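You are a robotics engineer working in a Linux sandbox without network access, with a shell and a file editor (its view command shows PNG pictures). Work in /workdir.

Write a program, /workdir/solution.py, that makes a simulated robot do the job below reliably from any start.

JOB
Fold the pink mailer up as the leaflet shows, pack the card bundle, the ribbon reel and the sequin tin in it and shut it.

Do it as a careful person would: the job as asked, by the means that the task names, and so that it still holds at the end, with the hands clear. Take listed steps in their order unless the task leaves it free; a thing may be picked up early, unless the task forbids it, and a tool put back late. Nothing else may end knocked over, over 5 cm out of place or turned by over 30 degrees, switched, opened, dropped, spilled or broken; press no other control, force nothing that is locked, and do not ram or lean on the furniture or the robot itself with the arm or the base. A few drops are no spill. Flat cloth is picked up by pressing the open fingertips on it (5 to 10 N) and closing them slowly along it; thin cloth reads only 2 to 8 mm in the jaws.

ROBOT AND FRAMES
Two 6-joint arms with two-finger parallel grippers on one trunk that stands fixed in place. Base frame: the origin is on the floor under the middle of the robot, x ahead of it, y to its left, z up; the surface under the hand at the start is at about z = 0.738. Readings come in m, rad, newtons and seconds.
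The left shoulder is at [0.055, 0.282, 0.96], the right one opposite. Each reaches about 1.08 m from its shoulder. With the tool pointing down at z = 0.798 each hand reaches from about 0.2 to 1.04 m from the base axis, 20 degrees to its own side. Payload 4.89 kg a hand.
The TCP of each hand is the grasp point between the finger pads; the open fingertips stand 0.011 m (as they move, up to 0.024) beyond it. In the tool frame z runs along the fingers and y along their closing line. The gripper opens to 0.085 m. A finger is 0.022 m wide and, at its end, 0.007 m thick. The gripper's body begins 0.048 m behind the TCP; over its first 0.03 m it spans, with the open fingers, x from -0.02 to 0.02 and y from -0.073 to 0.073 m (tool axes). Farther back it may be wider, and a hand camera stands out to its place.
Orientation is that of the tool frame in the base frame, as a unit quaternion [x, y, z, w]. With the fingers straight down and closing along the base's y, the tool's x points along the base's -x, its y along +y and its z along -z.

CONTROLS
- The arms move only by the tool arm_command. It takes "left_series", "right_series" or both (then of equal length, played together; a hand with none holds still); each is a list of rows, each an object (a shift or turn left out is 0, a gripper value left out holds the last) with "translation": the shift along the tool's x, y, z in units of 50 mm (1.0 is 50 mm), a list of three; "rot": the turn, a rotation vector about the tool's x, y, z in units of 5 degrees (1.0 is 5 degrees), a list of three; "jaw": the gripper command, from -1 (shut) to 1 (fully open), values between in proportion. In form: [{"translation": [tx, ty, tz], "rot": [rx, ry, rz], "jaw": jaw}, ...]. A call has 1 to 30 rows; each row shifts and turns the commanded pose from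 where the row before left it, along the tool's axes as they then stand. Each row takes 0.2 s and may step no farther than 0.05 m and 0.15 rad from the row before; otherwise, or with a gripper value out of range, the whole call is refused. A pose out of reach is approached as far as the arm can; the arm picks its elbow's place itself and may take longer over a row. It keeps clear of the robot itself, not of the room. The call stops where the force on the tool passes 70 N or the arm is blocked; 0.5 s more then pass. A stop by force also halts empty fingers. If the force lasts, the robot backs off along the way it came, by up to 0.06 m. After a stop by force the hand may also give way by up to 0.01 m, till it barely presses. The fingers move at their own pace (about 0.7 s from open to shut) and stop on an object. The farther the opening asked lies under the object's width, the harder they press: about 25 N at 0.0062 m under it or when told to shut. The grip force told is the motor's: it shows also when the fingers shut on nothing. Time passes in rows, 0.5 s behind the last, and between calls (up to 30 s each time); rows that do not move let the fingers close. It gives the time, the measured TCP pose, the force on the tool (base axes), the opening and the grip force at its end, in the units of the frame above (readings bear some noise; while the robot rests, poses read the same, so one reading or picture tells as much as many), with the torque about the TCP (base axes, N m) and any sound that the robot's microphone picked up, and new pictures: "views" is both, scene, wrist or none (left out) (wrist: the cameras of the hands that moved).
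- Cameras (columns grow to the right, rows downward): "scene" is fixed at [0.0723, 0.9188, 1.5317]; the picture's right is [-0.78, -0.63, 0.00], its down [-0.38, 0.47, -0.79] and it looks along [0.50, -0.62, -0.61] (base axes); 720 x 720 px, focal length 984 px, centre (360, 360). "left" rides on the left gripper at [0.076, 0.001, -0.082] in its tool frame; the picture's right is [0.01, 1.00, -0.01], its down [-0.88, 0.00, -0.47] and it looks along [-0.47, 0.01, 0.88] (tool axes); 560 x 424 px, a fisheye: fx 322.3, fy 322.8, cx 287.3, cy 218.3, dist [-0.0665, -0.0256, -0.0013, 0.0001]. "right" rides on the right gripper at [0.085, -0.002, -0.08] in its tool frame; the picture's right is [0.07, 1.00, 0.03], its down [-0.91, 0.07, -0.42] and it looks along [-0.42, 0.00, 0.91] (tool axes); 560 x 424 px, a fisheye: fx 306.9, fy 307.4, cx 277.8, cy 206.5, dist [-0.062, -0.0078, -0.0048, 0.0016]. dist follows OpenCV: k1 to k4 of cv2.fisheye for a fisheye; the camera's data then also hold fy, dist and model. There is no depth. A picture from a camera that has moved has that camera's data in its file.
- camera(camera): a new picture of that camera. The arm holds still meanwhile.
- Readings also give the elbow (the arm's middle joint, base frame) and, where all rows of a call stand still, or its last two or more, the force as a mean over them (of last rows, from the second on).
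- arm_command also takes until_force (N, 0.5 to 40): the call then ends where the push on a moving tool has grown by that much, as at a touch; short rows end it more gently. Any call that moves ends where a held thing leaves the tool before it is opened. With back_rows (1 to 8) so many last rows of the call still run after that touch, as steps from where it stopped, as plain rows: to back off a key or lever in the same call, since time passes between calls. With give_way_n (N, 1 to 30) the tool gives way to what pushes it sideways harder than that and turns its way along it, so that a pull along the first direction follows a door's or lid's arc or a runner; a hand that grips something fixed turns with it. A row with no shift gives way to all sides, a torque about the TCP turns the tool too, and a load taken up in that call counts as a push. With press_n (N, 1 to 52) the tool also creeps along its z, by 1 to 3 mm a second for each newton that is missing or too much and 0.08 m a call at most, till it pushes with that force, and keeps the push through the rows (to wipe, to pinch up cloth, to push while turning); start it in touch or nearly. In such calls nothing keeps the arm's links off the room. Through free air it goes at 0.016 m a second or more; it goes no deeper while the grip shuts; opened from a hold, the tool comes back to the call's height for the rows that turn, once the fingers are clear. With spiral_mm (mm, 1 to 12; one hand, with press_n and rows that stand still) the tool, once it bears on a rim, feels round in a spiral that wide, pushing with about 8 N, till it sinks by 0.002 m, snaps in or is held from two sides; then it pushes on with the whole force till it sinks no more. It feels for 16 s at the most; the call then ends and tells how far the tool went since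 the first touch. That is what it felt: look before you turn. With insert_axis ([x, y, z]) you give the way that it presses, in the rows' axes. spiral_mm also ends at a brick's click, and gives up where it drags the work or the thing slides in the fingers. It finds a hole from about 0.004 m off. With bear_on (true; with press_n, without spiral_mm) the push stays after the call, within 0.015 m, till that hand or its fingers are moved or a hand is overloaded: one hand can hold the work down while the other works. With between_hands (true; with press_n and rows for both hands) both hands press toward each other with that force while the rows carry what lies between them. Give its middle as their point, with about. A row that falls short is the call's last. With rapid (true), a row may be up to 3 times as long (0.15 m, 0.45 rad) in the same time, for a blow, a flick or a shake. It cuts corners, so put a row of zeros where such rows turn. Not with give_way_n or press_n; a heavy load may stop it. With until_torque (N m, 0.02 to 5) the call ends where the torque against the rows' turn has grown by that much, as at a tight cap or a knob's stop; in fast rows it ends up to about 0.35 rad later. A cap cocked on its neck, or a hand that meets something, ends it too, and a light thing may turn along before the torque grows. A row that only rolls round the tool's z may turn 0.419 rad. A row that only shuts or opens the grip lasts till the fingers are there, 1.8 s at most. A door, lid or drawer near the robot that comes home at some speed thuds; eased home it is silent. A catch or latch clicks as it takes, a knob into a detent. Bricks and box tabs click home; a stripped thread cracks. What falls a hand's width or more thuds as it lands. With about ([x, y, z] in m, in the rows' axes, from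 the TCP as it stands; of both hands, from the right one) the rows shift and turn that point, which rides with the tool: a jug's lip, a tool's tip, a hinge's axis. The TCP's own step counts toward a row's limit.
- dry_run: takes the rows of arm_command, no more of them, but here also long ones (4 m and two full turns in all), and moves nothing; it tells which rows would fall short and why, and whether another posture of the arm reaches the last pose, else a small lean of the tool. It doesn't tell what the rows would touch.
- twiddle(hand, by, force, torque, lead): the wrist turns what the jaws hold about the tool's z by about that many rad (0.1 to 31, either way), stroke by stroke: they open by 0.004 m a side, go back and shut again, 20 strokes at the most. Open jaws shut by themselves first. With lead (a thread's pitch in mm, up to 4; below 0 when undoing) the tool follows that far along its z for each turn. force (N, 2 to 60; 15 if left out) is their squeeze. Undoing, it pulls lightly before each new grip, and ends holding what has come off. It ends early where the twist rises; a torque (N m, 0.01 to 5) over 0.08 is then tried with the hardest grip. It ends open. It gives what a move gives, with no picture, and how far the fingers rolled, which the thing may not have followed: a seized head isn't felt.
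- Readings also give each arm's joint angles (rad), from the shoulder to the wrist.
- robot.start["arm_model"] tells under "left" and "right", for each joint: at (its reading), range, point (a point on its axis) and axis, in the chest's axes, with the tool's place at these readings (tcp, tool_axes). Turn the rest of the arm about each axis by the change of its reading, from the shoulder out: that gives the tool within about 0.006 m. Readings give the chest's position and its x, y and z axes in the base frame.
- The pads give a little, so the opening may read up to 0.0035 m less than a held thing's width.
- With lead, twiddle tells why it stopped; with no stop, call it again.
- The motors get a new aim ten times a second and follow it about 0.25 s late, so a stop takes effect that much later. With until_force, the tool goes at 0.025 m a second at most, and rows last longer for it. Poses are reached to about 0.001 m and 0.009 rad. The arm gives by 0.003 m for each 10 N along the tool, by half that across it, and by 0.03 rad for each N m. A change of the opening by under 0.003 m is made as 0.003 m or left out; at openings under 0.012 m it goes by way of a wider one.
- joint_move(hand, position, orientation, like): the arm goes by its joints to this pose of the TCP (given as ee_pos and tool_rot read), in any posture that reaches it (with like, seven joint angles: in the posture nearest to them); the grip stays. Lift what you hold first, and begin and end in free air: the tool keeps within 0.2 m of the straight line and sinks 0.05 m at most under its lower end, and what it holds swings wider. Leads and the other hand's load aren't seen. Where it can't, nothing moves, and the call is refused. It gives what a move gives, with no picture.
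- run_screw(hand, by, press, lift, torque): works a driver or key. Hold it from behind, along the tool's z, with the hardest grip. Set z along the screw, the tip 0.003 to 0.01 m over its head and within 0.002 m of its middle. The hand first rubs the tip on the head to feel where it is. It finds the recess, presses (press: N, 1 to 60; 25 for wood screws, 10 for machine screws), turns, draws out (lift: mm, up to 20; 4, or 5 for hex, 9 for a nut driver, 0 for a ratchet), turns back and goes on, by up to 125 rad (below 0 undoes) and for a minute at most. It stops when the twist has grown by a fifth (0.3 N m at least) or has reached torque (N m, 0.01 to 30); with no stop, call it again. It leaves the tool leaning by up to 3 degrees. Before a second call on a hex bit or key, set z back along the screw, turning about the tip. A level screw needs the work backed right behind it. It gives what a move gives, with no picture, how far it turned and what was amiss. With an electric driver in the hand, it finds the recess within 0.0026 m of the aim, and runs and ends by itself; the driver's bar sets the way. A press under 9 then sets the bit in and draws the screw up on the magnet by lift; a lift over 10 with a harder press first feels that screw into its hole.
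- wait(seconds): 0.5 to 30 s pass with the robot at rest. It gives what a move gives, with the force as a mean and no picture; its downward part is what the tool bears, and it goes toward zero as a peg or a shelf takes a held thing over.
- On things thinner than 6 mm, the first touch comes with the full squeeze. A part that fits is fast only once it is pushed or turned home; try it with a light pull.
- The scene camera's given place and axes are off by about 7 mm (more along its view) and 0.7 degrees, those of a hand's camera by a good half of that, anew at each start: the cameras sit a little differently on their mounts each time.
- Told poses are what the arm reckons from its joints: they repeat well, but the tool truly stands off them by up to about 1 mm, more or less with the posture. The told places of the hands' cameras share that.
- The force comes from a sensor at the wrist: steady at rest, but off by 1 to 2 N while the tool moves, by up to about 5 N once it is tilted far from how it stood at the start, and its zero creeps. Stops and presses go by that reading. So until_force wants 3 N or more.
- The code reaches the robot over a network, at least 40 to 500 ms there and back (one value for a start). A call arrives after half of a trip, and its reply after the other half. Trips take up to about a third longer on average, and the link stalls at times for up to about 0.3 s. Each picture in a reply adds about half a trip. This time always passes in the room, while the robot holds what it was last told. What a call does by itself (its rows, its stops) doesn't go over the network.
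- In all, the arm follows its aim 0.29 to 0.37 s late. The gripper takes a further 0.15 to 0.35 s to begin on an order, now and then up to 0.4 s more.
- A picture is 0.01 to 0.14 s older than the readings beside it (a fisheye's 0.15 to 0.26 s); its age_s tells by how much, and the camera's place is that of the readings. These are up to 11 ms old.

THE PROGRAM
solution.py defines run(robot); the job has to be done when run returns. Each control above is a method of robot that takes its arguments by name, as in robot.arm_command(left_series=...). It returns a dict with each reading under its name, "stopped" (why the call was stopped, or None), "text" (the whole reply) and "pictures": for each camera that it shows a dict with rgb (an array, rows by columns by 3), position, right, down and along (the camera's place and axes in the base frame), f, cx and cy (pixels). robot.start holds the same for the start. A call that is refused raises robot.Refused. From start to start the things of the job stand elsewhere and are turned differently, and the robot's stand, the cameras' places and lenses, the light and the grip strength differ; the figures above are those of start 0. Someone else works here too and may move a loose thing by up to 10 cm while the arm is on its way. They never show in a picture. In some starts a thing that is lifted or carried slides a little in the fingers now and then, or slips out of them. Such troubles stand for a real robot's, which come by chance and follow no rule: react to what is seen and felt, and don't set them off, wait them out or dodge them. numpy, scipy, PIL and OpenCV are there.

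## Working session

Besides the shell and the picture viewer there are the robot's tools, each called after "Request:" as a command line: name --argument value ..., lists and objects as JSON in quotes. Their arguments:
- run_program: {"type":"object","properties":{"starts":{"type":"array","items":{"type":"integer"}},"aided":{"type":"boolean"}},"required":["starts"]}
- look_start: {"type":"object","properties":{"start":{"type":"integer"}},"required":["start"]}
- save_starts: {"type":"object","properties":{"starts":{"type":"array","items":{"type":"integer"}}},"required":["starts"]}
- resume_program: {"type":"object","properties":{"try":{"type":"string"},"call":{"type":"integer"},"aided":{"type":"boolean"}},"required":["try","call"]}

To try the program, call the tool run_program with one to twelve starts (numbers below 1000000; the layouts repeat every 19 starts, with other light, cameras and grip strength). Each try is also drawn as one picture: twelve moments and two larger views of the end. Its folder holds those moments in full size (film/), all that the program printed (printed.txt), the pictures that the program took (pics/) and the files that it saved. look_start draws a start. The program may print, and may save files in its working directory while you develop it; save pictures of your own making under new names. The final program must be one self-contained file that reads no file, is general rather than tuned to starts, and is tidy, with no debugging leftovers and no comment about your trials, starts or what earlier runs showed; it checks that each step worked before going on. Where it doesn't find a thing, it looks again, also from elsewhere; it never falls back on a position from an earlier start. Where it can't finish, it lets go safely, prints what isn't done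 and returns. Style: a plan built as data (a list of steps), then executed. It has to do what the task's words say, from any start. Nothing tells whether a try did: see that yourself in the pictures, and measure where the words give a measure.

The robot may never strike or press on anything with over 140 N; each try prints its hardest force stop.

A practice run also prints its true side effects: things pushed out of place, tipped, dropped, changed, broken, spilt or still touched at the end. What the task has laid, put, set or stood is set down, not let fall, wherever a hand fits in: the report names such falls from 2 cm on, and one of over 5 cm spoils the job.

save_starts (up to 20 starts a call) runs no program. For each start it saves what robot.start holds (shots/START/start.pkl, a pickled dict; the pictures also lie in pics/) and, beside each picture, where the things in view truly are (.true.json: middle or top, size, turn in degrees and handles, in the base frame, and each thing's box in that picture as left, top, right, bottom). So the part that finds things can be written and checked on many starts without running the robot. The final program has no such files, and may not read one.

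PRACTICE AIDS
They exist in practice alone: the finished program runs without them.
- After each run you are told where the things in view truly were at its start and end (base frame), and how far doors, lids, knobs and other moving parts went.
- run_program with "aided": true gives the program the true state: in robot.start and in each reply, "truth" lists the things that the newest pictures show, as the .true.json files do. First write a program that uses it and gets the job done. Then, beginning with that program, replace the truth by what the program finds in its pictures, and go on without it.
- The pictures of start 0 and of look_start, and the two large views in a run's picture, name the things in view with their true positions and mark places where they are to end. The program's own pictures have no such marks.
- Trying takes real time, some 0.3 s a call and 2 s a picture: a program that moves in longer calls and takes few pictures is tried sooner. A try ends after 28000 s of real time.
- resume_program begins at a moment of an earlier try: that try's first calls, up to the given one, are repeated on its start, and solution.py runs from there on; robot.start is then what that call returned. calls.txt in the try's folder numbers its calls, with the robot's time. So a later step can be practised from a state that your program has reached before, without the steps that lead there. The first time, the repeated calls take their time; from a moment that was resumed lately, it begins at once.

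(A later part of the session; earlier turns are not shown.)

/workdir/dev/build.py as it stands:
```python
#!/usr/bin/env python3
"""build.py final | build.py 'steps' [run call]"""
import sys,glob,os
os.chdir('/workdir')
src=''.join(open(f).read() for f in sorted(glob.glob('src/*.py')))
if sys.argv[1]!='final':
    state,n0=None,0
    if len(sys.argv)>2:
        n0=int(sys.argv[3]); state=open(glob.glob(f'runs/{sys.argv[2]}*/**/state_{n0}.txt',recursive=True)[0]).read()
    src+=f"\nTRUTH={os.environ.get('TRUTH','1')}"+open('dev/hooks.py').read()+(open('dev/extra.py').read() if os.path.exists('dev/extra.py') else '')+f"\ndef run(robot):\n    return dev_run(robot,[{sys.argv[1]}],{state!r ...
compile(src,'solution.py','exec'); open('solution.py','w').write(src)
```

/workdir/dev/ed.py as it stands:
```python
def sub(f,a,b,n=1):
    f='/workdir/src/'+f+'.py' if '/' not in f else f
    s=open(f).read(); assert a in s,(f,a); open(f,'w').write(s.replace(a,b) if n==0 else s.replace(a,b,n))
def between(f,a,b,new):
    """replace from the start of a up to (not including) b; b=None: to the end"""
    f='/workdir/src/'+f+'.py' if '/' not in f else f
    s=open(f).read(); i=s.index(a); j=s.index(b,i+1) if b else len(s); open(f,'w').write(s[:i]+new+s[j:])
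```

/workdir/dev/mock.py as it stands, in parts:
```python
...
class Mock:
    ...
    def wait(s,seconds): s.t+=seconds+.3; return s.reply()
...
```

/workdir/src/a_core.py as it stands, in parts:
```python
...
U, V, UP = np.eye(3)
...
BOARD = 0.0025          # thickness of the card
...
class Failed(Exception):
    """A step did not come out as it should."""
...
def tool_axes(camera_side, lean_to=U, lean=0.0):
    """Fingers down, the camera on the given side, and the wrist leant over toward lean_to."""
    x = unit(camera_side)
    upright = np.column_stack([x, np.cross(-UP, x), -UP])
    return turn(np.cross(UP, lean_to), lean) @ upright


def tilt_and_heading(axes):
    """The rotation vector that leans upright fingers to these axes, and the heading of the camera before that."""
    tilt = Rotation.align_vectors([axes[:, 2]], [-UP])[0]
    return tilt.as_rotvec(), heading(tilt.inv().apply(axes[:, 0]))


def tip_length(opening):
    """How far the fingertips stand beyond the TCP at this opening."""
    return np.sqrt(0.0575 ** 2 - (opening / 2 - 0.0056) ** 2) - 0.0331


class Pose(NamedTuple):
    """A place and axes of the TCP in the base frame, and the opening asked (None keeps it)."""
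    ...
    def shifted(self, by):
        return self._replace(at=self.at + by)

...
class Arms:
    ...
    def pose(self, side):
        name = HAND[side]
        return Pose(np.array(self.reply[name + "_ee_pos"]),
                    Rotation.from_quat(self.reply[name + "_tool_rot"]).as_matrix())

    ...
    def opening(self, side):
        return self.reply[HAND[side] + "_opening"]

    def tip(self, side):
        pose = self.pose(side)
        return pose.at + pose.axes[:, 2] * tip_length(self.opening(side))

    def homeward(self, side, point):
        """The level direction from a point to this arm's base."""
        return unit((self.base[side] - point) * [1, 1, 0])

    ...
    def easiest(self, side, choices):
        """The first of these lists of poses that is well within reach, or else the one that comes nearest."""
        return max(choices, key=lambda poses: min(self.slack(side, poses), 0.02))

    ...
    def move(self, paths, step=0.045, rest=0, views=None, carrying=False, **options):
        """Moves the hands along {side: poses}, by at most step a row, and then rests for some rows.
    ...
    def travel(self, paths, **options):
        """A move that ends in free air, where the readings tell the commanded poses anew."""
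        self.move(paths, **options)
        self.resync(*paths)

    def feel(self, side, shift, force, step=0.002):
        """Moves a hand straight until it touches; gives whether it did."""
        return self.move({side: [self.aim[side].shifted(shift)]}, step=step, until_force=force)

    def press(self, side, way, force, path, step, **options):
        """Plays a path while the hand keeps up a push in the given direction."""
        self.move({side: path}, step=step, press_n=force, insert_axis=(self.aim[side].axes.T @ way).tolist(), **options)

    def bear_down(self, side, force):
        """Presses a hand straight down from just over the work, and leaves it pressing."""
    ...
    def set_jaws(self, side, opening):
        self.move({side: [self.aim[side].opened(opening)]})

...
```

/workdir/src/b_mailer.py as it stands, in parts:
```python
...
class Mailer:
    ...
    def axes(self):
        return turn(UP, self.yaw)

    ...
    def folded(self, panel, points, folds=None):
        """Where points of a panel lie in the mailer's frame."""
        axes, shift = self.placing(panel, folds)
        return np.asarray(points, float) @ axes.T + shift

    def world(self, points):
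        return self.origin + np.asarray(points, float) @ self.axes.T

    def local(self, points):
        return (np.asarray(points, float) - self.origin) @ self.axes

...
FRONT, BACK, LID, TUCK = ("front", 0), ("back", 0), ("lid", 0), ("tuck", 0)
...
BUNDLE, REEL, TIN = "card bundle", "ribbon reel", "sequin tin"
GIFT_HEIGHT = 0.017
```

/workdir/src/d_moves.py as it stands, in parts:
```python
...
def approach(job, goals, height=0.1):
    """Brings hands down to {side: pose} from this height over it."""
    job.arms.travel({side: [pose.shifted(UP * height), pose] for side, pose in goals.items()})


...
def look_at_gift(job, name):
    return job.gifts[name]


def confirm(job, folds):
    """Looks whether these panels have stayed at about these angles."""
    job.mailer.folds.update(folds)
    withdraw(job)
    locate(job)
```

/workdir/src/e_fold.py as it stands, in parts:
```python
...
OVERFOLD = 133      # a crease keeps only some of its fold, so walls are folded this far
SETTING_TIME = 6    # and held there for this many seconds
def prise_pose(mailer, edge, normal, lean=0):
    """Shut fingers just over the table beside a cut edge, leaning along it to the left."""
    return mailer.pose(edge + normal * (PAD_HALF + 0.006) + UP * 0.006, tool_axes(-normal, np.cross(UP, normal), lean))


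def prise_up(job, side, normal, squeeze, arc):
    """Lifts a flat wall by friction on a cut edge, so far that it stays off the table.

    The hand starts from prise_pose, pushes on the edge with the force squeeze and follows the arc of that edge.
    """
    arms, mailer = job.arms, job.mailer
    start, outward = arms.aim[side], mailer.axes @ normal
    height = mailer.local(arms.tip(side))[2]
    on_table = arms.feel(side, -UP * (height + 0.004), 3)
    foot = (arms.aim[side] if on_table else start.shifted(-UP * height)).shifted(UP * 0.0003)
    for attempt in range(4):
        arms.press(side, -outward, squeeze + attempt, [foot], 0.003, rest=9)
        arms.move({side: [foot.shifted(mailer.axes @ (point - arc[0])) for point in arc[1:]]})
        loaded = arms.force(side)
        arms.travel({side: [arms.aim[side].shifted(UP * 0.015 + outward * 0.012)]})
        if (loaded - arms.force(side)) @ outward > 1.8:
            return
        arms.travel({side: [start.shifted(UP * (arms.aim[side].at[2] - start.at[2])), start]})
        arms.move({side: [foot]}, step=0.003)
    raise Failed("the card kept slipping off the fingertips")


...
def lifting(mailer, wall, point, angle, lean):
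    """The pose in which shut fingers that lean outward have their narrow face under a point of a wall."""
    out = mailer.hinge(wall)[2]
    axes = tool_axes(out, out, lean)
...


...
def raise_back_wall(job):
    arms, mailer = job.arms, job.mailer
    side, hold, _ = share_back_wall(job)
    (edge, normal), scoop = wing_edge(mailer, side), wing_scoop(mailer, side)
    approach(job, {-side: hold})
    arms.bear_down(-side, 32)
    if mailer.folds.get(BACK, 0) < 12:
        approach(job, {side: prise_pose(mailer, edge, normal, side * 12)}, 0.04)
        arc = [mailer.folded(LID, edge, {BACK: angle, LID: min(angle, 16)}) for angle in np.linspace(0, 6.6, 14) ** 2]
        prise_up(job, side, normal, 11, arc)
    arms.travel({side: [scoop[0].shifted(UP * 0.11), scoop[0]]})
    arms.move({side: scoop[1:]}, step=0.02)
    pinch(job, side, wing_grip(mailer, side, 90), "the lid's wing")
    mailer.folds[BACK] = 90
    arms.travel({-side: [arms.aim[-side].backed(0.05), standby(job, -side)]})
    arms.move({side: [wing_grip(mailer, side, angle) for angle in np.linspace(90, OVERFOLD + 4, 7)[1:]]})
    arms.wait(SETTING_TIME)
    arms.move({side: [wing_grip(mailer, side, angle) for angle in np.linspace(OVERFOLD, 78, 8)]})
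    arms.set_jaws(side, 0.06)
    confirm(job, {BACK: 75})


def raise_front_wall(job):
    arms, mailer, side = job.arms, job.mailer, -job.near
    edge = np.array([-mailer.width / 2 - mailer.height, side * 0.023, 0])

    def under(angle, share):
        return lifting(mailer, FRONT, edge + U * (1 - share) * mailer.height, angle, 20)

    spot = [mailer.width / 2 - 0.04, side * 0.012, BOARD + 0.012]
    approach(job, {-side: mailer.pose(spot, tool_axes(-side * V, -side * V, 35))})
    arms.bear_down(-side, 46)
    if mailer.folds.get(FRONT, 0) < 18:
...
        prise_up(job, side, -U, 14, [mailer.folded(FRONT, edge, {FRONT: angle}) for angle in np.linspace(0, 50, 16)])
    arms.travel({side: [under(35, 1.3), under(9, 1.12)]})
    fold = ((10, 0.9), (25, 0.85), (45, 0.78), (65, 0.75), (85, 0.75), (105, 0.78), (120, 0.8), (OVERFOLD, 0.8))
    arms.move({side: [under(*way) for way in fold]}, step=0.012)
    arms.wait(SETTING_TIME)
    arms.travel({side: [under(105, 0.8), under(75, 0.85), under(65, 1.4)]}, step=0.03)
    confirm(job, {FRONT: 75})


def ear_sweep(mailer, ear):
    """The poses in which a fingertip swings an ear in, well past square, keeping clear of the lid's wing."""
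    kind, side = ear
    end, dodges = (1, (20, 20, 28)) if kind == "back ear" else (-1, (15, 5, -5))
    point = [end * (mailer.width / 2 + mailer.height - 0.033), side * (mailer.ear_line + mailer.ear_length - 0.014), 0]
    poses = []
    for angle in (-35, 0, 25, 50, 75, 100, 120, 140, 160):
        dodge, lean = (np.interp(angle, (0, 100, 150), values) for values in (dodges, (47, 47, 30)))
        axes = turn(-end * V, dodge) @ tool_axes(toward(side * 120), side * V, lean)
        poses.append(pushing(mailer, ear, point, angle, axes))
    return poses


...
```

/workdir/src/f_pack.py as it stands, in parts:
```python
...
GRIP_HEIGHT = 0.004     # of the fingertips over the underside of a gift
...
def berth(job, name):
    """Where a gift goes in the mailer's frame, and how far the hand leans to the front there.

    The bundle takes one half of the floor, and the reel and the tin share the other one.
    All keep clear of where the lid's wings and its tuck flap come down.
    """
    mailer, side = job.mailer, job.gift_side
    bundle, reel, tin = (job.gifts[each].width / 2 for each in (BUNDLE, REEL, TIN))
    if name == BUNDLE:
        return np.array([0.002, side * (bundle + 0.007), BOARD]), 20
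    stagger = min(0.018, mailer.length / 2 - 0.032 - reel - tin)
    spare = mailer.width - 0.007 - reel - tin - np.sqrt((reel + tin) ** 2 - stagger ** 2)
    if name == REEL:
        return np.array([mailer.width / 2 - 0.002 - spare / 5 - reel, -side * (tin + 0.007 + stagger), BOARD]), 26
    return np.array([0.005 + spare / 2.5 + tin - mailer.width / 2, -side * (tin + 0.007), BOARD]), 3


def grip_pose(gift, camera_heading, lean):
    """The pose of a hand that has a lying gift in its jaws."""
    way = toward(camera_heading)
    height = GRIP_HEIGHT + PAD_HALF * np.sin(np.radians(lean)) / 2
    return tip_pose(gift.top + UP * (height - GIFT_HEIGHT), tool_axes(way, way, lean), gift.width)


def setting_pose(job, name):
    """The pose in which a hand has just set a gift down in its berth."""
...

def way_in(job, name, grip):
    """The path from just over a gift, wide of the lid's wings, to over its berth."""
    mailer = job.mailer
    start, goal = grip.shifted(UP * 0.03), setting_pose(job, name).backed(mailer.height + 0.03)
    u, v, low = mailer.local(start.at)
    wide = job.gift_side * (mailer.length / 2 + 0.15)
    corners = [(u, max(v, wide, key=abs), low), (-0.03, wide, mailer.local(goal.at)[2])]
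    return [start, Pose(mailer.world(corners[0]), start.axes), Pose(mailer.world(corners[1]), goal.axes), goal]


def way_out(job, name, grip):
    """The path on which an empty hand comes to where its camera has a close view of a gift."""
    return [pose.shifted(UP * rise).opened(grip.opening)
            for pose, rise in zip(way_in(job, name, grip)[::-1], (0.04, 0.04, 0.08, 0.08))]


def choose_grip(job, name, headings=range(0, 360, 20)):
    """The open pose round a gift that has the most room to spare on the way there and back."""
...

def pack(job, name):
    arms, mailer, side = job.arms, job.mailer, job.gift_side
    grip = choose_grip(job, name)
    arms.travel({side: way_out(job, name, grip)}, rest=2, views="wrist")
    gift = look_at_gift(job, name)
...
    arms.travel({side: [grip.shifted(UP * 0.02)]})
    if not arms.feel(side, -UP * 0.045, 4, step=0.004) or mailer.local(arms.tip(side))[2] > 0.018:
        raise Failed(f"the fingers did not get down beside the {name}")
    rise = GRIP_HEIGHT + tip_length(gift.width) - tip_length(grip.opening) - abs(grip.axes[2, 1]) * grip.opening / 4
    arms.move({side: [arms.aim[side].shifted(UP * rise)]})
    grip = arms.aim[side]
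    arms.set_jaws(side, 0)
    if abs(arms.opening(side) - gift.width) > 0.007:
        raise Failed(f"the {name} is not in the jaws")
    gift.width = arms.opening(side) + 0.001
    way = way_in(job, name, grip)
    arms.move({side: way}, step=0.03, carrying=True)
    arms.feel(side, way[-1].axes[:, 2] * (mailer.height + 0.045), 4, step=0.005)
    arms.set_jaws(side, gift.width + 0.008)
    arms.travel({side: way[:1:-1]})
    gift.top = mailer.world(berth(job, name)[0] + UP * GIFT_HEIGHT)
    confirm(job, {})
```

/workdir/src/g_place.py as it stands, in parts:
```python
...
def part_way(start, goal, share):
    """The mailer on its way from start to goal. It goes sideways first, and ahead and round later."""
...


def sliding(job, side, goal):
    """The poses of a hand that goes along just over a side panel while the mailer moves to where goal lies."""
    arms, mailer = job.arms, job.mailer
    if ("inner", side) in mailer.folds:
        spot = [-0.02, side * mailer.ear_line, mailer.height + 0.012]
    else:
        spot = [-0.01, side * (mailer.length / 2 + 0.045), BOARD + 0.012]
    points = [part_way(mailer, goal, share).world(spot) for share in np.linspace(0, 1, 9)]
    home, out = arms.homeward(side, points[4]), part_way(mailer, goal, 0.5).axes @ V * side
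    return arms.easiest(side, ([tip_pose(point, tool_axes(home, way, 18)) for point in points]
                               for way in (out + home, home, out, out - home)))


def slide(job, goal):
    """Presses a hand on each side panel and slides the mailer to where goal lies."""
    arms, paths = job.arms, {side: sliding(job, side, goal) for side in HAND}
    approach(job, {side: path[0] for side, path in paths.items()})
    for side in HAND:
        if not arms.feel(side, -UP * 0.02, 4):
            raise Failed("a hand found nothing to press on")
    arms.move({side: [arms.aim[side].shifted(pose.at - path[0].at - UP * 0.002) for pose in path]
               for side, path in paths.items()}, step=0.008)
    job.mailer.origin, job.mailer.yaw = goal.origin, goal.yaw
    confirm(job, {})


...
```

```bash
cd /workdir && python3 - <<'E'
import sys; sys.path.insert(0,'dev')
from ed import *
between('f_pack','''    if name == BUNDLE:''','def grip_pose','''    at_reel = np.array([mailer.width / 2 - 0.003 - reel, -side * min(reel + 0.024, mailer.length / 2 - 0.028 - reel), BOARD])
    return {BUNDLE: (np.array([0.006, side * (bundle + 0.008), BOARD]), 20),
            REEL: (at_reel, 24),
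            TIN: (np.array([at_reel[0] - reel - 0.001 - tin, -side * (tin + 0.013), BOARD]), 2)}[name]


''')
between('f_pack','def way_in','def way_out','''def way_down(job, name):
    """The path from over the mailer down to its floor, a little in front of a gift's berth."""
    mailer, setting = job.mailer, setting_pose(job, name)
    play = min(0.008, (mailer.width - 0.006 - job.gifts[REEL].width - job.gifts[TIN].width) / 2)
    centring = play + 0.4 * berth(job, name)[0][0]
    return [setting.shifted(mailer.axes @ (-short, 0, height))
            for short, height in ((centring, mailer.height + 0.02), (play, 0.035), (play, -0.012))]


def way_in(job, name, grip):
    """The path from just over a gift, wide of the lid's wings, to over the mailer."""
    mailer, start, goal = job.mailer, grip.shifted(UP * 0.03), way_down(job, name)[0]
    u, v, low = mailer.local(start.at)
    wide = job.gift_side * (mailer.length / 2 + 0.15)
    corners = [(u, max(v, wide, key=abs), low), (-0.03, wide, mailer.local(goal.at)[2])]
    return [start, Pose(mailer.world(corners[0]), start.axes), Pose(mailer.world(corners[1]), goal.axes), goal]


''')
sub('f_pack','(0.04, 0.04, 0.08, 0.08))]','(0.05, 0.08, 0.08))]')
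sub('f_pack','zip(way_in(job, name, grip)[::-1]','zip(way_in(job, name, grip)[2::-1]')
between('f_pack','def pack',None,'''def take_gift(job, name):
    arms, side, grip = job.arms, job.gift_side, choose_grip(job, name)
    arms.travel({side: way_out(job, name, grip)}, rest=2, views="wrist")
    gift = look_at_gift(job, name)
    grip = choose_grip(job, name, [tilt_and_heading(grip.axes)[1]])
    arms.travel({side: [grip.shifted(UP * 0.02)]})
    if not arms.feel(side, -UP * 0.045, 4, step=0.004) or job.mailer.local(arms.tip(side))[2] > 0.019:
        raise Failed(f"the fingers did not get down beside the {name}")
    rise = GRIP_HEIGHT + tip_length(gift.width) - tip_length(grip.opening) - abs(grip.axes[2, 1]) * grip.opening / 4
    arms.move({side: [arms.aim[side].shifted(UP * rise)]})
    arms.set_jaws(side, 0)
    if abs(arms.opening(side) - gift.width) > 0.007:
        raise Failed(f"the {name} is not in the jaws")
    gift.width = arms.opening(side)


def pack(job, name):
    arms, mailer, side = job.arms, job.mailer, job.gift_side
    take_gift(job, name)
    gift, way = job.gifts[name], way_in(job, name, arms.aim[side])
    arms.move({side: way}, step=0.03, carrying=True)
    down = way_down(job, name)
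    arms.move({side: down}, step=0.005, carrying=True, until_force=5)
    if arms.pose(side).at[2] > setting_pose(job, name).at[2] + 0.014:
        raise Failed(f"the {name} did not get down to the mailer's floor")
    arms.move({side: [arms.aim[side].shifted((setting_pose(job, name).at - down[-1].at) * (1, 1, 0) + UP * 0.002)]}, step=0.003)
    arms.set_jaws(side, gift.width + 0.008)
    arms.travel({side: [down[0].shifted(UP * 0.01), way[2].shifted(UP * 0.05)]})
    gift.top = mailer.world(berth(job, name)[0] + UP * GIFT_HEIGHT)
    confirm(job, {})
''')
between('e_fold','''    on_table = arms.feel''','''        loaded =''','''    on_table = arms.feel(side, -UP * (height + 0.004), 3)
    foot = arms.aim[side] if on_table else start.shifted(-UP * height)
    for attempt in range(5):
        arms.press(side, -outward, squeeze + attempt / 2, [foot.shifted(-UP * 0.002)], 0.003, rest=9)
        arms.move({side: [foot.shifted(mailer.axes @ (point - arc[0])) for point in arc[1:]]})
''')
sub('e_fold','arms.bear_down(-side, 32)','arms.bear_down(-side, 36)')
between('e_fold','def raise_front_wall','def ear_sweep','''def raise_front_wall(job):
    arms, mailer, side = job.arms, job.mailer, -job.near
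    edge = np.array([-mailer.width / 2 - mailer.height, -side * 0.015, 0])
    spot = [mailer.width / 2 - 0.037, -side * 0.015, BOARD + 0.01]
    farthest = min(OVERFOLD, 90 + np.degrees(np.arcsin(min(1, (mailer.width - 0.075) / mailer.height))))

    def under(angle, share):
        return lifting(mailer, FRONT, edge + U * (1 - share) * mailer.height + side * V * 0.06, angle, 20)

    approach(job, {-side: mailer.pose(spot, tool_axes(-side * V, -side * V, 24))})
    arms.bear_down(-side, 42)
    if mailer.folds.get(FRONT, 0) < 18:
        approach(job, {side: prise_pose(mailer, edge, -U)}, 0.04)
        prise_up(job, side, -U, 14, [mailer.folded(FRONT, edge, {FRONT: angle}) for angle in np.linspace(0, 50, 16)])
    arms.travel({side: [under(35, 1.3), under(9, 1.12)]})
    fold = ((10, 0.9), (25, 0.85), (45, 0.78), (65, 0.75), (85, 0.75), (105, 0.78), (115, 0.8), (farthest, 0.8))
    arms.move({side: [under(*way) for way in fold]}, step=0.012)
    arms.wait(SETTING_TIME)
    arms.travel({side: [under(105, 0.8), under(75, 0.85), under(65, 1.4)]}, step=0.03)
    confirm(job, {FRONT: 75})


''')
between('g_place','''    points = [part_way''','def slide','''    places = [part_way(mailer, goal, share) for share in np.linspace(0, 1, 13)]
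    home, out = places[8].axes.T @ arms.homeward(side, places[8].world(spot)), side * V
    return arms.easiest(side, ([place.pose(spot, tool_axes(home, way, 18)) for place in places]
                               for way in (out + home, home, out, out - home)))


''')
sub('g_place','''    arms.move({side: [arms.aim[side].shifted(pose.at - path[0].at - UP * 0.002) for pose in path]''','''    arms.move({side: [pose.shifted(arms.aim[side].at - path[0].at - UP * 0.003) for pose in path]''')
E
rm dev/extra.py; python3 dev/mock.py | sort -n;  python3 dev/build.py '(true_mailer,),(true_gifts,),*P(0)'
```

```text
0 t=478 
1 t=480  |packca slackr=5@2
2 t=516  ors>(0.73,0.23,2) lid>(0.73,0.21,2)
3 t=509  ors>(0.62,0.12,16) lid>(0.62,0.12,12)
4 t=510  ors>(0.59,0.32,2) lid>(0.58,0.30,2) |back thingcard=13@10 thinggift=8@10 |front gap=5@13(0/10 37-34) |ears1 thingleaf=10@9 |side-1 thingcard=14@9
5 t=515  ors>(0.68,0.27,16) lid>(0.68,0.27,6) |side-1 thinggift=5@13
6 t=521  ors>(0.72,0.28,3) lid>(0.73,0.22,3)
7 t=512  ors>(0.59,0.38,11) lid>(0.66,0.30,11)
8 t=506  ors>(0.53,0.07,11) |packse slackr=-11@2
9 t=516  ank>(0.52,0.18,-5) ors>(0.58,0.30,0) |back thingspra=4@10 |front gap=8@13(0/10 37-34)
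10 t=513  ank>(0.44,0.12,-5) ors>(0.56,0.22,0) |front gap=2@13(0/10 37-34)
11 t=518  ank>(0.53,0.12,-5) ors>(0.53,0.18,0)
12 t=498  ank>(0.57,0.20,0) |front gap=8@13(0/10 37-34)
13 t=512  ank>(0.54,0.16,9) ors>(0.58,0.18,9)
14 t=513  ank>(0.40,0.33,0) ors>(0.56,0.33,0) |place_blank slackl=4@3 |side-1 thingcard=15@9
15 t=498  ank>(0.50,0.11,0) |back thingcard=15@10
16 t=502  ors>(0.57,0.28,3) |front gap=7@13(0/10 37-34) |ears-1 thingcard=10@10
17 t=531  ank>(0.65,0.26,-5) ors>(0.61,0.38,0) lid>(0.62,0.30,0) |front slackr=-6@13
18 t=518  ors>(0.55,0.07,16) lid>(0.55,0.07,12)
```

```bash
cd /workdir && python3 - <<'E'
import sys; sys.path.insert(0,'dev')
from ed import *
sub('e_fold','edge = np.array([-mailer.width / 2 - mailer.height, -side * 0.015, 0])','edge = np.array([-mailer.width / 2 - mailer.height, 0, 0])')
sub('e_fold','side * V * 0.06, angle, 20)','side * V * 0.045, angle, 20)')
sub('e_fold','tool_axes(-side * V, -side * V, 24)','tool_axes(-side * V, -side * V, 27)')
E
ONLY=front python3 dev/mock.py 4 9 10 12 16 17| sort -n;  python3 dev/build.py '(true_mailer,),(true_gifts,),*P(0)'; ls dev
```

```text
4 t=120  ors>(0.59,0.32,2) |back thingcard=13@10 thinggift=8@10
9 t=134  ank>(0.52,0.18,-5) ors>(0.58,0.30,0) |back thingspra=4@10
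10 t=133  ank>(0.44,0.12,-5) ors>(0.56,0.22,0)
12 t=113  ank>(0.57,0.20,0)
16 t=116  ors>(0.57,0.28,3)
17 t=132  ank>(0.65,0.26,-5) ors>(0.61,0.38,0)
base0.py
base1.py
body.py
build.py
cam.py
e1.py
ed.py
geo.py
hooks.py
l
lib.py
m.py
mock.py
mockpatch.py
p
plot.py
s
```

Request:
run_program --starts '[25,33,29,26,20,32]' --aided true

```text
start 25: the program ran to its end; ended at 179 s after 70 calls; force stops 0; side effects: hm mailer is still touched; picture: runs/046_start25/film.png
truly, at the start (base frame, m): pink mailer middle [0.759, 0.197, 0.736], turned -49.0 degrees; card bundle middle [0.807, -0.258, 0.75], turned 98.0 degrees; pink mailer inside top [0.762, 0.2, 0.737], turned -49.0 degrees; ribbon reel middle [0.798, -0.156, 0.749], turned 10.0 degrees; sequin tin middle [0.792, -0.072, 0.749], turned 93.0 degrees; pink mailer left front ear middle [0.604, 0.227, 0.736], turned to -0.0 degrees (shut 90.0, open 0.0); pink mailer front wall middle [0.684, 0.132, 0.736], turned to 0.0 degrees (shut 90.0, open 0.0); pink mailer left outer wall middle [0.67, 0.301, 0.736], turned to 0.0 degrees (shut 90.0, open 0.0); pink mailer left wall top middle [0.643, 0.332, 0.736], turned to 0.0 degrees (shut 90.0, open 0.0); pink mailer left inner wall middle [0.617, 0.362, 0.736], turned to 0.0 degrees (shut 90.0, open 0.0); gift board middle [0.806, -0.187, 0.738], turned -169.0 degrees; pink mailer right front ear middle [0.765, 0.04, 0.736], turned to -0.0 degrees (shut 90.0, open 0.0); pink mailer left back ear middle [0.753, 0.355, 0.736], turned to 0.0 degrees (shut 90.0, open 0.0); pink mailer back wall middle [0.835, 0.262, 0.736], turned to -0.0 degrees (shut 90.0, open 0.0)
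truly, at the end (base frame, m): pink mailer middle [0.724, 0.262, 0.736], turned -81.0 degrees; card bundle middle [0.807, -0.258, 0.75], turned 98.0 degrees; pink mailer inside top [0.729, 0.263, 0.737], turned -81.0 degrees; ribbon reel middle [0.798, -0.156, 0.749], turned 10.0 degrees; sequin tin middle [0.792, -0.072, 0.749], turned 93.0 degrees; pink mailer back wall middle [0.8, 0.275, 0.771], turned to 68.0 degrees (shut 90.0, open 0.0); pink mailer front wall middle [0.626, 0.246, 0.739], turned to 4.5 degrees (shut 90.0, open 0.0); pink mailer left back ear middle [0.78, 0.396, 0.769], turned to -0.8 degrees (shut 90.0, open 0.0); pink mailer left outer wall middle [0.703, 0.397, 0.736], turned to 0.0 degrees (shut 90.0, open 0.0); pink mailer lid middle [0.832, 0.28, 0.863], turned to 4.3 degrees (shut 90.0, open 0.0); pink mailer left front ear middle [0.608, 0.368, 0.739], turned to 1.1 degrees (shut 90.0, open 0.0); pink mailer right front ear middle [0.647, 0.125, 0.739], turned to 0.0 degrees (shut 90.0, open 0.0); pink mailer left wall top middle [0.696, 0.438, 0.736], turned to 0.0 degrees (shut 90.0, open 0.0); pink mailer left lid wing middle [0.813, 0.394, 0.864], turned to 1.2 degrees (shut 90.0, open 0.0); pink mailer right outer wall middle [0.746, 0.128, 0.736], turned to -0.0 degrees (shut 90.0, open 0.0); pink mailer right lid wing middle [0.851, 0.165, 0.864], turned to -0.1 degrees (shut 90.0, open 0.0)
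truly, parts that move: pink mailer left front ear turns from 90 (shut) to 0 (open) degrees: -0 at the start, -0 to 1.4 on the way, 1.1 at the end; pink mailer front wall turns from 90 (shut) to 0 (open) degrees: 0 at the start, 0 to 4.5 on the way, 4.5 at the end; pink mailer left outer wall turns from 90 (shut) to 0 (open) degrees: 0 at the start, 0 to 1.5 on the way, 0 at the end; pink mailer left wall top turns from 90 (shut) to 0 (open) degrees: 0 at the start, 0 to 0 on the way, 0 at the end; pink mailer left inner wall turns from 90 (shut) to 0 (open) degrees: 0 at the start, 0 to 0 on the way, -0 at the end; pink mailer right front ear turns from 90 (shut) to 0 (open) degrees: -0 at the start, -0 to 0.1 on the way, 0 at the end; pink mailer left back ear turns from 90 (shut) to 0 (open) degrees: 0 at the start, -0.8 to 0.5 on the way, -0.8 at the end; pink mailer back wall turns from 90 (shut) to 0 (open) degrees: -0 at the start, -0 to 134.8 on the way, 68 at the end

start 33: the program ran to its end; ended at 224 s after 74 calls; force stops 0; side effects: hm mailer is still touched; picture: runs/046_start33/film.png
truly, at the start (base frame, m): pink mailer middle [0.395, 0.271, 0.75], turned -69.0 degrees; card bundle middle [0.564, -0.06, 0.763], turned -156.0 degrees; pink mailer inside top [0.399, 0.273, 0.751], turned -69.0 degrees; ribbon reel middle [0.655, -0.066, 0.763], turned 161.0 degrees; sequin tin middle [0.733, -0.036, 0.763], turned 161.0 degrees; spray bottle middle [0.836, -0.217, 0.883], turned 107.0 degrees; succulent middle [0.6, -0.299, 0.8], turned -47.0 degrees; pink mailer lid middle [0.574, 0.34, 0.75], turned to -0.0 degrees (shut 90.0, open 0.0); pink mailer back wall middle [0.486, 0.306, 0.75], turned to -0.0 degrees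 (shut 90.0, open 0.0); pink mailer right lid wing middle [0.613, 0.239, 0.75], turned to 0.0 degrees (shut 90.0, open 0.0); pink mailer tuck flap middle [0.659, 0.373, 0.75], turned to -0.0 degrees (shut 90.0, open 0.0); pink mailer left lid wing middle [0.535, 0.441, 0.75], turned to 0.0 degrees (shut 90.0, open 0.0); pink mailer right back ear middle [0.527, 0.195, 0.75], turned to 0.0 degrees (shut 90.0, open 0.0); gift board middle [0.64, -0.045, 0.751], turned 107.0 degrees; pink mailer left back ear middle [0.442, 0.416, 0.75], turned to 0.0 degrees (shut 90.0, open 0.0); pink mailer right outer wall middle [0.441, 0.152, 0.75], turned to 0.0 degrees (shut 90.0, open 0.0)
truly, at the end (base frame, m): pink mailer middle [0.535, 0.332, 0.75], turned -86.0 degrees; card bundle middle [0.564, -0.06, 0.763], turned -156.0 degrees; pink mailer inside top [0.539, 0.332, 0.751], turned -86.0 degrees; ribbon reel middle [0.655, -0.066, 0.763], turned 161.0 degrees; sequin tin middle [0.733, -0.036, 0.763], turned 161.0 degrees; pink mailer front wall middle [0.441, 0.325, 0.762], turned to 21.4 degrees (shut 90.0, open 0.0); pink mailer back wall middle [0.61, 0.337, 0.781], turned to 68.6 degrees (shut 90.0, open 0.0); pink mailer left back ear middle [0.601, 0.456, 0.78], turned to -0.3 degrees (shut 90.0, open 0.0); pink mailer left outer wall middle [0.525, 0.46, 0.75], turned to 0.0 degrees (shut 90.0, open 0.0); pink mailer lid middle [0.641, 0.34, 0.871], turned to 3.2 degrees (shut 90.0, open 0.0); pink mailer left front ear middle [0.433, 0.443, 0.762], turned to 0.0 degrees (shut 90.0, open 0.0); pink mailer right front ear middle [0.451, 0.206, 0.762], turned to 1.0 degrees (shut 90.0, open 0.0); pink mailer left wall top middle [0.523, 0.497, 0.75], turned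 to 0.1 degrees (shut 90.0, open 0.0); pink mailer left lid wing middle [0.633, 0.448, 0.871], turned to 0.3 degrees (shut 90.0, open 0.0); pink mailer right back ear middle [0.618, 0.219, 0.78], turned to -0.3 degrees (shut 90.0, open 0.0); pink mailer right outer wall middle [0.545, 0.204, 0.75], turned to -0.0 degrees (shut 90.0, open 0.0)
truly, parts that move: pink mailer lid turns from 90 (shut) to 0 (open) degrees: -0 at the start, -1.1 to 15.1 on the way, 3.2 at the end; pink mailer back wall turns from 90 (shut) to 0 (open) degrees: -0 at the start, -0 to 134.3 on the way, 68.6 at the end; pink mailer right lid wing turns from 90 (shut) to 0 (open) degrees: 0 at the start, 0 to 10.6 on the way, 1.2 at the end; pink mailer tuck flap turns from 90 (shut) to 0 (open) degrees: -0 at the start, -0 to 0.2 on the way, 0.2 at the end; pink mailer left lid wing turns from 90 (shut) to 0 (open) degrees: 0 at the start, 0 to 0.3 on the way, 0.3 at the end; pink mailer right back ear turns from 90 (shut) to 0 (open) degrees: 0 at the start, -0.3 to 0.9 on the way, -0.3 at the end; pink mailer left back ear turns from 90 (shut) to 0 (open) degrees: 0 at the start, -0.3 to 0 on the way, -0.3 at the end; pink mailer right outer wall turns from 90 (shut) to 0 (open) degrees: 0 at the start, 0 to 1 on the way, -0 at the end

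start 29: the program ran to its end; ended at 79 s after 28 calls; force stops 0; side effects: hm mailer is still touched; picture: runs/046_start29/film.png
truly, at the start (base frame, m): pink mailer middle [0.436, 0.124, 0.751], turned -139.0 degrees; card bundle middle [0.562, -0.266, 0.764], turned -124.0 degrees; pink mailer inside top [0.439, 0.121, 0.753], turned -139.0 degrees; ribbon reel middle [0.472, -0.284, 0.763], turned -80.0 degrees; sequin tin middle [0.416, -0.243, 0.764], turned 75.0 degrees; mug middle [0.527, -0.47, 0.8], turned -4.0 degrees; gift board middle [0.496, -0.262, 0.753], turned -94.0 degrees; pink mailer left back ear middle [0.586, 0.139, 0.751], turned to 0.0 degrees (shut 90.0, open 0.0); pink mailer left outer wall middle [0.537, 0.211, 0.751], turned to -0.0 degrees (shut 90.0, open 0.0); pink mailer left wall top middle [0.563, 0.234, 0.751], turned to 0.0 degrees (shut 90.0, open 0.0); pink mailer back wall middle [0.495, 0.057, 0.751], turned to -0.0 degrees (shut 90.0, open 0.0); pink mailer left inner wall middle [0.59, 0.257, 0.751], turned to 0.0 degrees (shut 90.0, open 0.0); pink mailer left lid wing middle [0.637, 0.065, 0.751], turned to 0.0 degrees (shut 90.0, open 0.0); pink mailer left front ear middle [0.472, 0.271, 0.751], turned to -0.0 degrees (shut 90.0, open 0.0); pink mailer lid middle [0.552, -0.009, 0.751], turned to -0.0 degrees (shut 90.0, open 0.0); pink mailer front wall middle [0.378, 0.191, 0.751], turned to 0.0 degrees (shut 90.0, open 0.0)
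truly, at the end (base frame, m): pink mailer middle [0.443, 0.13, 0.751], turned -99.0 degrees; card bundle middle [0.562, -0.266, 0.764], turned -124.0 degrees; pink mailer inside top [0.447, 0.129, 0.753], turned -99.0 degrees; ribbon reel middle [0.472, -0.284, 0.763], turned -80.0 degrees; sequin tin middle [0.416, -0.243, 0.764], turned 75.0 degrees; pink mailer front wall middle [0.356, 0.143, 0.751], turned to 0.0 degrees (shut 90.0, open 0.0); pink mailer left outer wall middle [0.463, 0.261, 0.751], turned to 0.0 degrees (shut 90.0, open 0.0); pink mailer back wall middle [0.53, 0.116, 0.76], turned to 15.9 degrees (shut 90.0, open 0.0); pink mailer left front ear middle [0.375, 0.264, 0.751], turned to 0.0 degrees (shut 90.0, open 0.0); pink mailer right back ear middle [0.51, -0.005, 0.759], turned to -0.8 degrees (shut 90.0, open 0.0); pink mailer left wall top middle [0.469, 0.296, 0.751], turned to 0.1 degrees (shut 90.0, open 0.0); pink mailer left back ear middle [0.547, 0.238, 0.76], turned to 0.0 degrees (shut 90.0, open 0.0); pink mailer right outer wall middle [0.423, -0.002, 0.751], turned to 0.0 degrees (shut 90.0, open 0.0); pink mailer right wall top middle [0.417, -0.037, 0.751], turned to 0.1 degrees (shut 90.0, open 0.0); pink mailer right lid wing middle [0.593, -0.005, 0.794], turned to 29.1 degrees (shut 90.0, open 0.0); pink mailer right inner wall middle [0.412, -0.071, 0.751], turned to -0.0 degrees (shut 90.0, open 0.0)
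truly, parts that move: pink mailer left back ear turns from 90 (shut) to 0 (open) degrees: 0 at the start, 0 to 0 on the way, 0 at the end; pink mailer left outer wall turns from 90 (shut) to 0 (open) degrees: -0 at the start, -0 to -0 on the way, 0 at the end; pink mailer left wall top turns from 90 (shut) to 0 (open) degrees: 0 at the start, 0 to 0.1 on the way, 0.1 at the end; pink mailer back wall turns from 90 (shut) to 0 (open) degrees: -0 at the start, -0 to 57.3 on the way, 15.9 at the end; pink mailer left inner wall turns from 90 (shut) to 0 (open) degrees: 0 at the start, 0 to 0 on the way, -0 at the end; pink mailer left lid wing turns from 90 (shut) to 0 (open) degrees: 0 at the start, 0 to 0 on the way, 0 at the end; pink mailer left front ear turns from 90 (shut) to 0 (open) degrees: -0 at the start, -0 to -0 on the way, 0 at the end; pink mailer lid turns from 90 (shut) to 0 (open) degrees: -0 at the start, -1.9 to 9.7 on the way, 6 at the end

start 26: the program ran to its end; ended at 181 s after 69 calls; force stops 0; side effects: hm mailer is still touched; picture: runs/046_start26/film.png
truly, at the start (base frame, m): pink mailer middle [0.572, 0.375, 0.747], turned -79.0 degrees; card bundle middle [0.802, 0.029, 0.759], turned 18.0 degrees; pink mailer inside top [0.576, 0.375, 0.748], turned -79.0 degrees; ribbon reel middle [0.878, 0.078, 0.76], turned 160.0 degrees; sequin tin middle [0.944, 0.097, 0.759], turned 147.0 degrees; pink mailer left outer wall middle [0.546, 0.511, 0.747], turned to 0.0 degrees (shut 90.0, open 0.0); pink mailer left wall top middle [0.539, 0.548, 0.747], turned to 0.0 degrees (shut 90.0, open 0.0); pink mailer left back ear middle [0.641, 0.519, 0.747], turned to 0.0 degrees (shut 90.0, open 0.0); pink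 mailer left inner wall middle [0.532, 0.584, 0.747], turned to 0.0 degrees (shut 90.0, open 0.0); pink mailer left front ear middle [0.455, 0.484, 0.747], turned to -0.0 degrees (shut 90.0, open 0.0); pink mailer back wall middle [0.666, 0.392, 0.747], turned to -0.0 degrees (shut 90.0, open 0.0); pink mailer front wall middle [0.478, 0.357, 0.747], turned to 0.0 degrees (shut 90.0, open 0.0); pink mailer left lid wing middle [0.737, 0.527, 0.747], turned to 0.0 degrees (shut 90.0, open 0.0); pink mailer right inner wall middle [0.612, 0.165, 0.747], turned to 0.0 degrees (shut 90.0, open 0.0); pink mailer lid middle [0.759, 0.41, 0.747], turned to -0.0 degrees (shut 90.0, open 0.0); pink mailer right wall top middle [0.605, 0.201, 0.747], turned to 0.0 degrees (shut 90.0, open 0.0)
truly, at the end (base frame, m): pink mailer middle [0.584, 0.373, 0.747], turned -84.0 degrees; card bundle middle [0.802, 0.029, 0.759], turned 18.0 degrees; pink mailer inside top [0.589, 0.373, 0.748], turned -84.0 degrees; ribbon reel middle [0.878, 0.078, 0.76], turned 160.0 degrees; sequin tin middle [0.944, 0.097, 0.759], turned 147.0 degrees; pink mailer front wall middle [0.49, 0.362, 0.753], turned to 10.4 degrees (shut 90.0, open 0.0); pink mailer back wall middle [0.656, 0.381, 0.779], turned to 71.7 degrees (shut 90.0, open 0.0); pink mailer left back ear middle [0.642, 0.509, 0.778], turned to -1.2 degrees (shut 90.0, open 0.0); pink mailer left outer wall middle [0.569, 0.511, 0.747], turned to 0.0 degrees (shut 90.0, open 0.0); pink mailer lid middle [0.686, 0.384, 0.869], turned to -0.2 degrees (shut 90.0, open 0.0); pink mailer right front ear middle [0.506, 0.234, 0.753], turned to 0.1 degrees (shut 90.0, open 0.0); pink mailer left front ear middle [0.477, 0.491, 0.753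], turned to 1.2 degrees (shut 90.0, open 0.0); pink mailer left lid wing middle [0.67, 0.502, 0.87], turned to 5.2 degrees (shut 90.0, open 0.0); pink mailer left wall top middle [0.564, 0.548, 0.747], turned to 0.1 degrees (shut 90.0, open 0.0); pink mailer right outer wall middle [0.6, 0.234, 0.747], turned to 0.0 degrees (shut 90.0, open 0.0); pink mailer left inner wall middle [0.56, 0.585, 0.747], turned to -0.0 degrees (shut 90.0, open 0.0)
truly, parts that move: pink mailer left outer wall turns from 90 (shut) to 0 (open) degrees: 0 at the start, 0 to 2.1 on the way, 0 at the end; pink mailer left wall top turns from 90 (shut) to 0 (open) degrees: 0 at the start, 0 to 0.1 on the way, 0.1 at the end; pink mailer left back ear turns from 90 (shut) to 0 (open) degrees: 0 at the start, -1.7 to 1.3 on the way, -1.2 at the end; pink mailer left inner wall turns from 90 (shut) to 0 (open) degrees: 0 at the start, 0 to 0 on the way, -0 at the end; pink mailer left front ear turns from 90 (shut) to 0 (open) degrees: -0 at the start, -0 to 2 on the way, 1.2 at the end; pink mailer back wall turns from 90 (shut) to 0 (open) degrees: -0 at the start, -0 to 135.7 on the way, 71.7 at the end; pink mailer front wall turns from 90 (shut) to 0 (open) degrees: 0 at the start, 0 to 10.4 on the way, 10.4 at the end; pink mailer left lid wing turns from 90 (shut) to 0 (open) degrees: 0 at the start, 0 to 20.6 on the way, 5.2 at the end

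start 20: the program ran to its end; ended at 73 s after 34 calls; force stops 1, the hardest at 70 N; side effects: hm mailer is still touched; picture: runs/046_start20/film.png
truly, at the start (base frame, m): pink mailer middle [0.638, 0.174, 0.732], turned -88.0 degrees; card bundle middle [0.943, -0.098, 0.745], turned 109.0 degrees; pink mailer inside top [0.642, 0.175, 0.734], turned -88.0 degrees; ribbon reel middle [0.853, -0.16, 0.745], turned -77.0 degrees; sequin tin middle [0.769, -0.195, 0.746], turned -14.0 degrees; pink mailer left outer wall middle [0.633, 0.299, 0.732], turned to 0.0 degrees (shut 90.0, open 0.0); pink mailer left wall top middle [0.631, 0.334, 0.732], turned to 0.0 degrees (shut 90.0, open 0.0); pink mailer left back ear middle [0.726, 0.296, 0.732], turned to 0.0 degrees (shut 90.0, open 0.0); pink mailer left inner wall middle [0.63, 0.368, 0.732], turned to 0.0 degrees (shut 90.0, open 0.0); pink mailer left front ear middle [0.54, 0.289, 0.732], turned to -0.0 degrees (shut 90.0, open 0.0); pink mailer back wall middle [0.732, 0.178, 0.732], turned to -0.0 degrees (shut 90.0, open 0.0); pink mailer right inner wall middle [0.645, -0.019, 0.732], turned to 0.0 degrees (shut 90.0, open 0.0); pink mailer left lid wing middle [0.821, 0.287, 0.732], turned to 0.0 degrees (shut 90.0, open 0.0); pink mailer front wall middle [0.544, 0.171, 0.732], turned to 0.0 degrees (shut 90.0, open 0.0); pink mailer right wall top middle [0.644, 0.015, 0.732], turned to 0.0 degrees (shut 90.0, open 0.0); pink mailer right front ear middle [0.549, 0.053, 0.732], turned to -0.0 degrees (shut 90.0, open 0.0)
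truly, at the end (base frame, m): pink mailer middle [0.636, 0.174, 0.732], turned -87.0 degrees; card bundle middle [0.943, -0.098, 0.745], turned 109.0 degrees; pink mailer inside top [0.64, 0.174, 0.734], turned -87.0 degrees; ribbon reel middle [0.853, -0.16, 0.745], turned -77.0 degrees; sequin tin middle [0.769, -0.195, 0.746], turned -14.0 degrees; pink mailer front wall middle [0.542, 0.169, 0.732], turned to 0.1 degrees (shut 90.0, open 0.0); pink mailer right outer wall middle [0.642, 0.049, 0.732], turned to 0.1 degrees (shut 90.0, open 0.0); pink mailer right front ear middle [0.549, 0.052, 0.732], turned to 0.1 degrees (shut 90.0, open 0.0); pink mailer left lid wing middle [0.818, 0.288, 0.737], turned to 0.0 degrees (shut 90.0, open 0.0); pink mailer back wall middle [0.73, 0.179, 0.732], turned to -0.0 degrees (shut 90.0, open 0.0); pink mailer right wall top middle [0.644, 0.014, 0.732], turned to -0.0 degrees (shut 90.0, open 0.0); pink mailer right back ear middle [0.735, 0.061, 0.732], turned to 0.1 degrees (shut 90.0, open 0.0); pink mailer lid middle [0.823, 0.183, 0.737], turned to 4.4 degrees (shut 90.0, open 0.0); pink mailer left back ear middle [0.723, 0.296, 0.732], turned to 0.0 degrees (shut 90.0, open 0.0); pink mailer right inner wall middle [0.645, -0.02, 0.732], turned to -0.0 degrees (shut 90.0, open 0.0); pink mailer left outer wall middle [0.63, 0.299, 0.732], turned to 0.0 degrees (shut 90.0, open 0.0)
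truly, parts that move: pink mailer left outer wall turns from 90 (shut) to 0 (open) degrees: 0 at the start, 0 to 0 on the way, 0 at the end; pink mailer left wall top turns from 90 (shut) to 0 (open) degrees: 0 at the start, 0 to 0 on the way, -0 at the end; pink mailer left back ear turns from 90 (shut) to 0 (open) degrees: 0 at the start, 0 to 0 on the way, 0 at the end; pink mailer left inner wall turns from 90 (shut) to 0 (open) degrees: 0 at the start, 0 to 0 on the way, 0 at the end; pink mailer left front ear turns from 90 (shut) to 0 (open) degrees: -0 at the start, -0 to -0 on the way, 0 at the end; pink mailer back wall turns from 90 (shut) to 0 (open) degrees: -0 at the start, -0 to 0.3 on the way, -0 at the end; pink mailer right inner wall turns from 90 (shut) to 0 (open) degrees: 0 at the start, 0 to 0 on the way, -0 at the end; pink mailer left lid wing turns from 90 (shut) to 0 (open) degrees: 0 at the start, 0 to 0.7 on the way, 0 at the end

start 32: the program ran to its end; ended at 171 s after 69 calls; force stops 0; side effects: hm mailer is still touched; picture: runs/046_start32/film.png
truly, at the start (base frame, m): pink mailer middle [0.544, 0.122, 0.736], turned -63.0 degrees; card bundle middle [0.428, -0.094, 0.748], turned -57.0 degrees; pink mailer inside top [0.547, 0.124, 0.737], turned -63.0 degrees; ribbon reel middle [0.464, -0.178, 0.748], turned -126.0 degrees; sequin tin middle [0.476, -0.238, 0.748], turned -109.0 degrees; pink mailer lid middle [0.712, 0.21, 0.736], turned to -0.0 degrees (shut 90.0, open 0.0); pink mailer left lid wing middle [0.659, 0.311, 0.736], turned to 0.0 degrees (shut 90.0, open 0.0); pink mailer tuck flap middle [0.792, 0.251, 0.736], turned to -0.0 degrees (shut 90.0, open 0.0); pink mailer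 back wall middle [0.629, 0.166, 0.736], turned to -0.0 degrees (shut 90.0, open 0.0); pink mailer left back ear middle [0.571, 0.274, 0.736], turned to 0.0 degrees (shut 90.0, open 0.0); pink mailer right lid wing middle [0.765, 0.108, 0.736], turned to 0.0 degrees (shut 90.0, open 0.0); gift board middle [0.457, -0.158, 0.737], turned 27.0 degrees; pink mailer right back ear middle [0.683, 0.057, 0.736], turned to 0.0 degrees (shut 90.0, open 0.0); pink mailer right inner wall middle [0.642, -0.067, 0.736], turned to 0.0 degrees (shut 90.0, open 0.0); pink mailer left outer wall middle [0.481, 0.242, 0.736], turned to -0.0 degrees (shut 90.0, open 0.0); leaflet middle [0.941, 0.397, 0.867], turned -77.0 degrees
truly, at the end (base frame, m): pink mailer middle [0.559, 0.158, 0.736], turned -73.0 degrees; card bundle middle [0.428, -0.094, 0.748], turned -57.0 degrees; pink mailer inside top [0.563, 0.159, 0.737], turned -73.0 degrees; ribbon reel middle [0.464, -0.178, 0.748], turned -126.0 degrees; sequin tin middle [0.476, -0.238, 0.748], turned -109.0 degrees; pink mailer back wall middle [0.626, 0.179, 0.77], turned to 71.9 degrees (shut 90.0, open 0.0); pink mailer front wall middle [0.468, 0.131, 0.739], turned to 4.9 degrees (shut 90.0, open 0.0); pink mailer left back ear middle [0.591, 0.295, 0.769], turned to -0.5 degrees (shut 90.0, open 0.0); pink mailer left outer wall middle [0.52, 0.288, 0.736], turned to 0.0 degrees (shut 90.0, open 0.0); pink mailer lid middle [0.655, 0.187, 0.859], turned to -0.7 degrees (shut 90.0, open 0.0); pink mailer right front ear middle [0.504, 0.014, 0.739], turned to 1.3 degrees (shut 90.0, open 0.0); pink mailer left front ear middle [0.434, 0.248, 0.739], turned to 0.0 degrees (shut 90.0, open 0.0); pink mailer left wall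 top middle [0.508, 0.326, 0.736], turned to 0.2 degrees (shut 90.0, open 0.0); pink mailer left lid wing middle [0.622, 0.297, 0.859], turned to -0.1 degrees (shut 90.0, open 0.0); pink mailer right outer wall middle [0.598, 0.029, 0.736], turned to -0.0 degrees (shut 90.0, open 0.0); pink mailer left inner wall middle [0.497, 0.363, 0.736], turned to 0.1 degrees (shut 90.0, open 0.0)
truly, parts that move: pink mailer lid turns from 90 (shut) to 0 (open) degrees: -0 at the start, -0.9 to 10.2 on the way, -0.7 at the end; pink mailer left lid wing turns from 90 (shut) to 0 (open) degrees: 0 at the start, -0.1 to 0 on the way, -0.1 at the end; pink mailer tuck flap turns from 90 (shut) to 0 (open) degrees: -0 at the start, -0.3 to -0 on the way, -0.3 at the end; pink mailer back wall turns from 90 (shut) to 0 (open) degrees: -0 at the start, -0 to 134.5 on the way, 71.9 at the end; pink mailer left back ear turns from 90 (shut) to 0 (open) degrees: 0 at the start, -0.5 to 0 on the way, -0.5 at the end; pink mailer right lid wing turns from 90 (shut) to 0 (open) degrees: 0 at the start, -0.5 to 19.8 on the way, 5.6 at the end; pink mailer right back ear turns from 90 (shut) to 0 (open) degrees: 0 at the start, -0.5 to 1.2 on the way, 0.2 at the end; pink mailer right inner wall turns from 90 (shut) to 0 (open) degrees: 0 at the start, 0 to 0 on the way, -0 at the end
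```

```bash
cd /workdir && dev/s 7 | grep -v snap
```

```text
# 046_start20
30 prise_up:11 l F(13,6,2) e(-7,-2,2); 
31 prise_up:12 l e(30,-3,-45); lid=4 stops so far: 1, the hardest at 70 N stopped in row 12 (right hand): the force on the tool passed its limit at 70 N (the readings are from after the stop); the command
FAILED Failed('stopped in row 12 (right hand): the force on the tool passed its limit at 70 N (the readings are from after the stop); the commanded pose is now the measured one')
== end t=72 real=111 call=34 lid=4 |box(-2,0,1) y1 t0 
# 046_start25
66 prise_up:17 r; 
67 prise_up:18 r; 
FAILED Failed('the card kept slipping off the fingertips')
== end t=179 real=282 call=70 F=4 B=68 lid=4 Lfe=1 Lw=1 |box(0,0,1) y-0 t0 
# 046_start26
65 prise_up:17 r; 
66 prise_up:18 r; 
FAILED Failed('the card kept slipping off the fingertips')
== end t=180 real=253 call=69 F=10 B=72 Lfe=1 Lbe=-1 Lw=5 Rbe=-1 |box(0,0,1) y-1 t0 
# 046_start29
24 raise_back_w:11 [l F(0,4,34) d(0,2,0)] r o85.3; B=57 lid=6 Rw=52 |box(3,5,1) y4 t0
25 pinch:2 r; B=16 Rw=29
FAILED Failed("the lid's wing is not in the jaws")
== end t=77 real=112 call=28 B=16 lid=6 Rw=29 |box(3,5,1) y4 t0 
# 046_start32
65 prise_up:17 r; 
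66 prise_up:18 r; 
FAILED Failed('the card kept slipping off the fingertips')
== end t=171 real=246 call=69 F=5 B=72 Rfe=1 Rw=6 |box(1,-0,1) y0 t0 
# 046_start33
70 prise_up:17 r; 
71 prise_up:18 r; 
FAILED Failed('the card kept slipping off the fingertips')
== end t=222 real=323 call=74 F=21 B=69 lid=3 Rw=1 |box(0,1,1) y0 t0 
```

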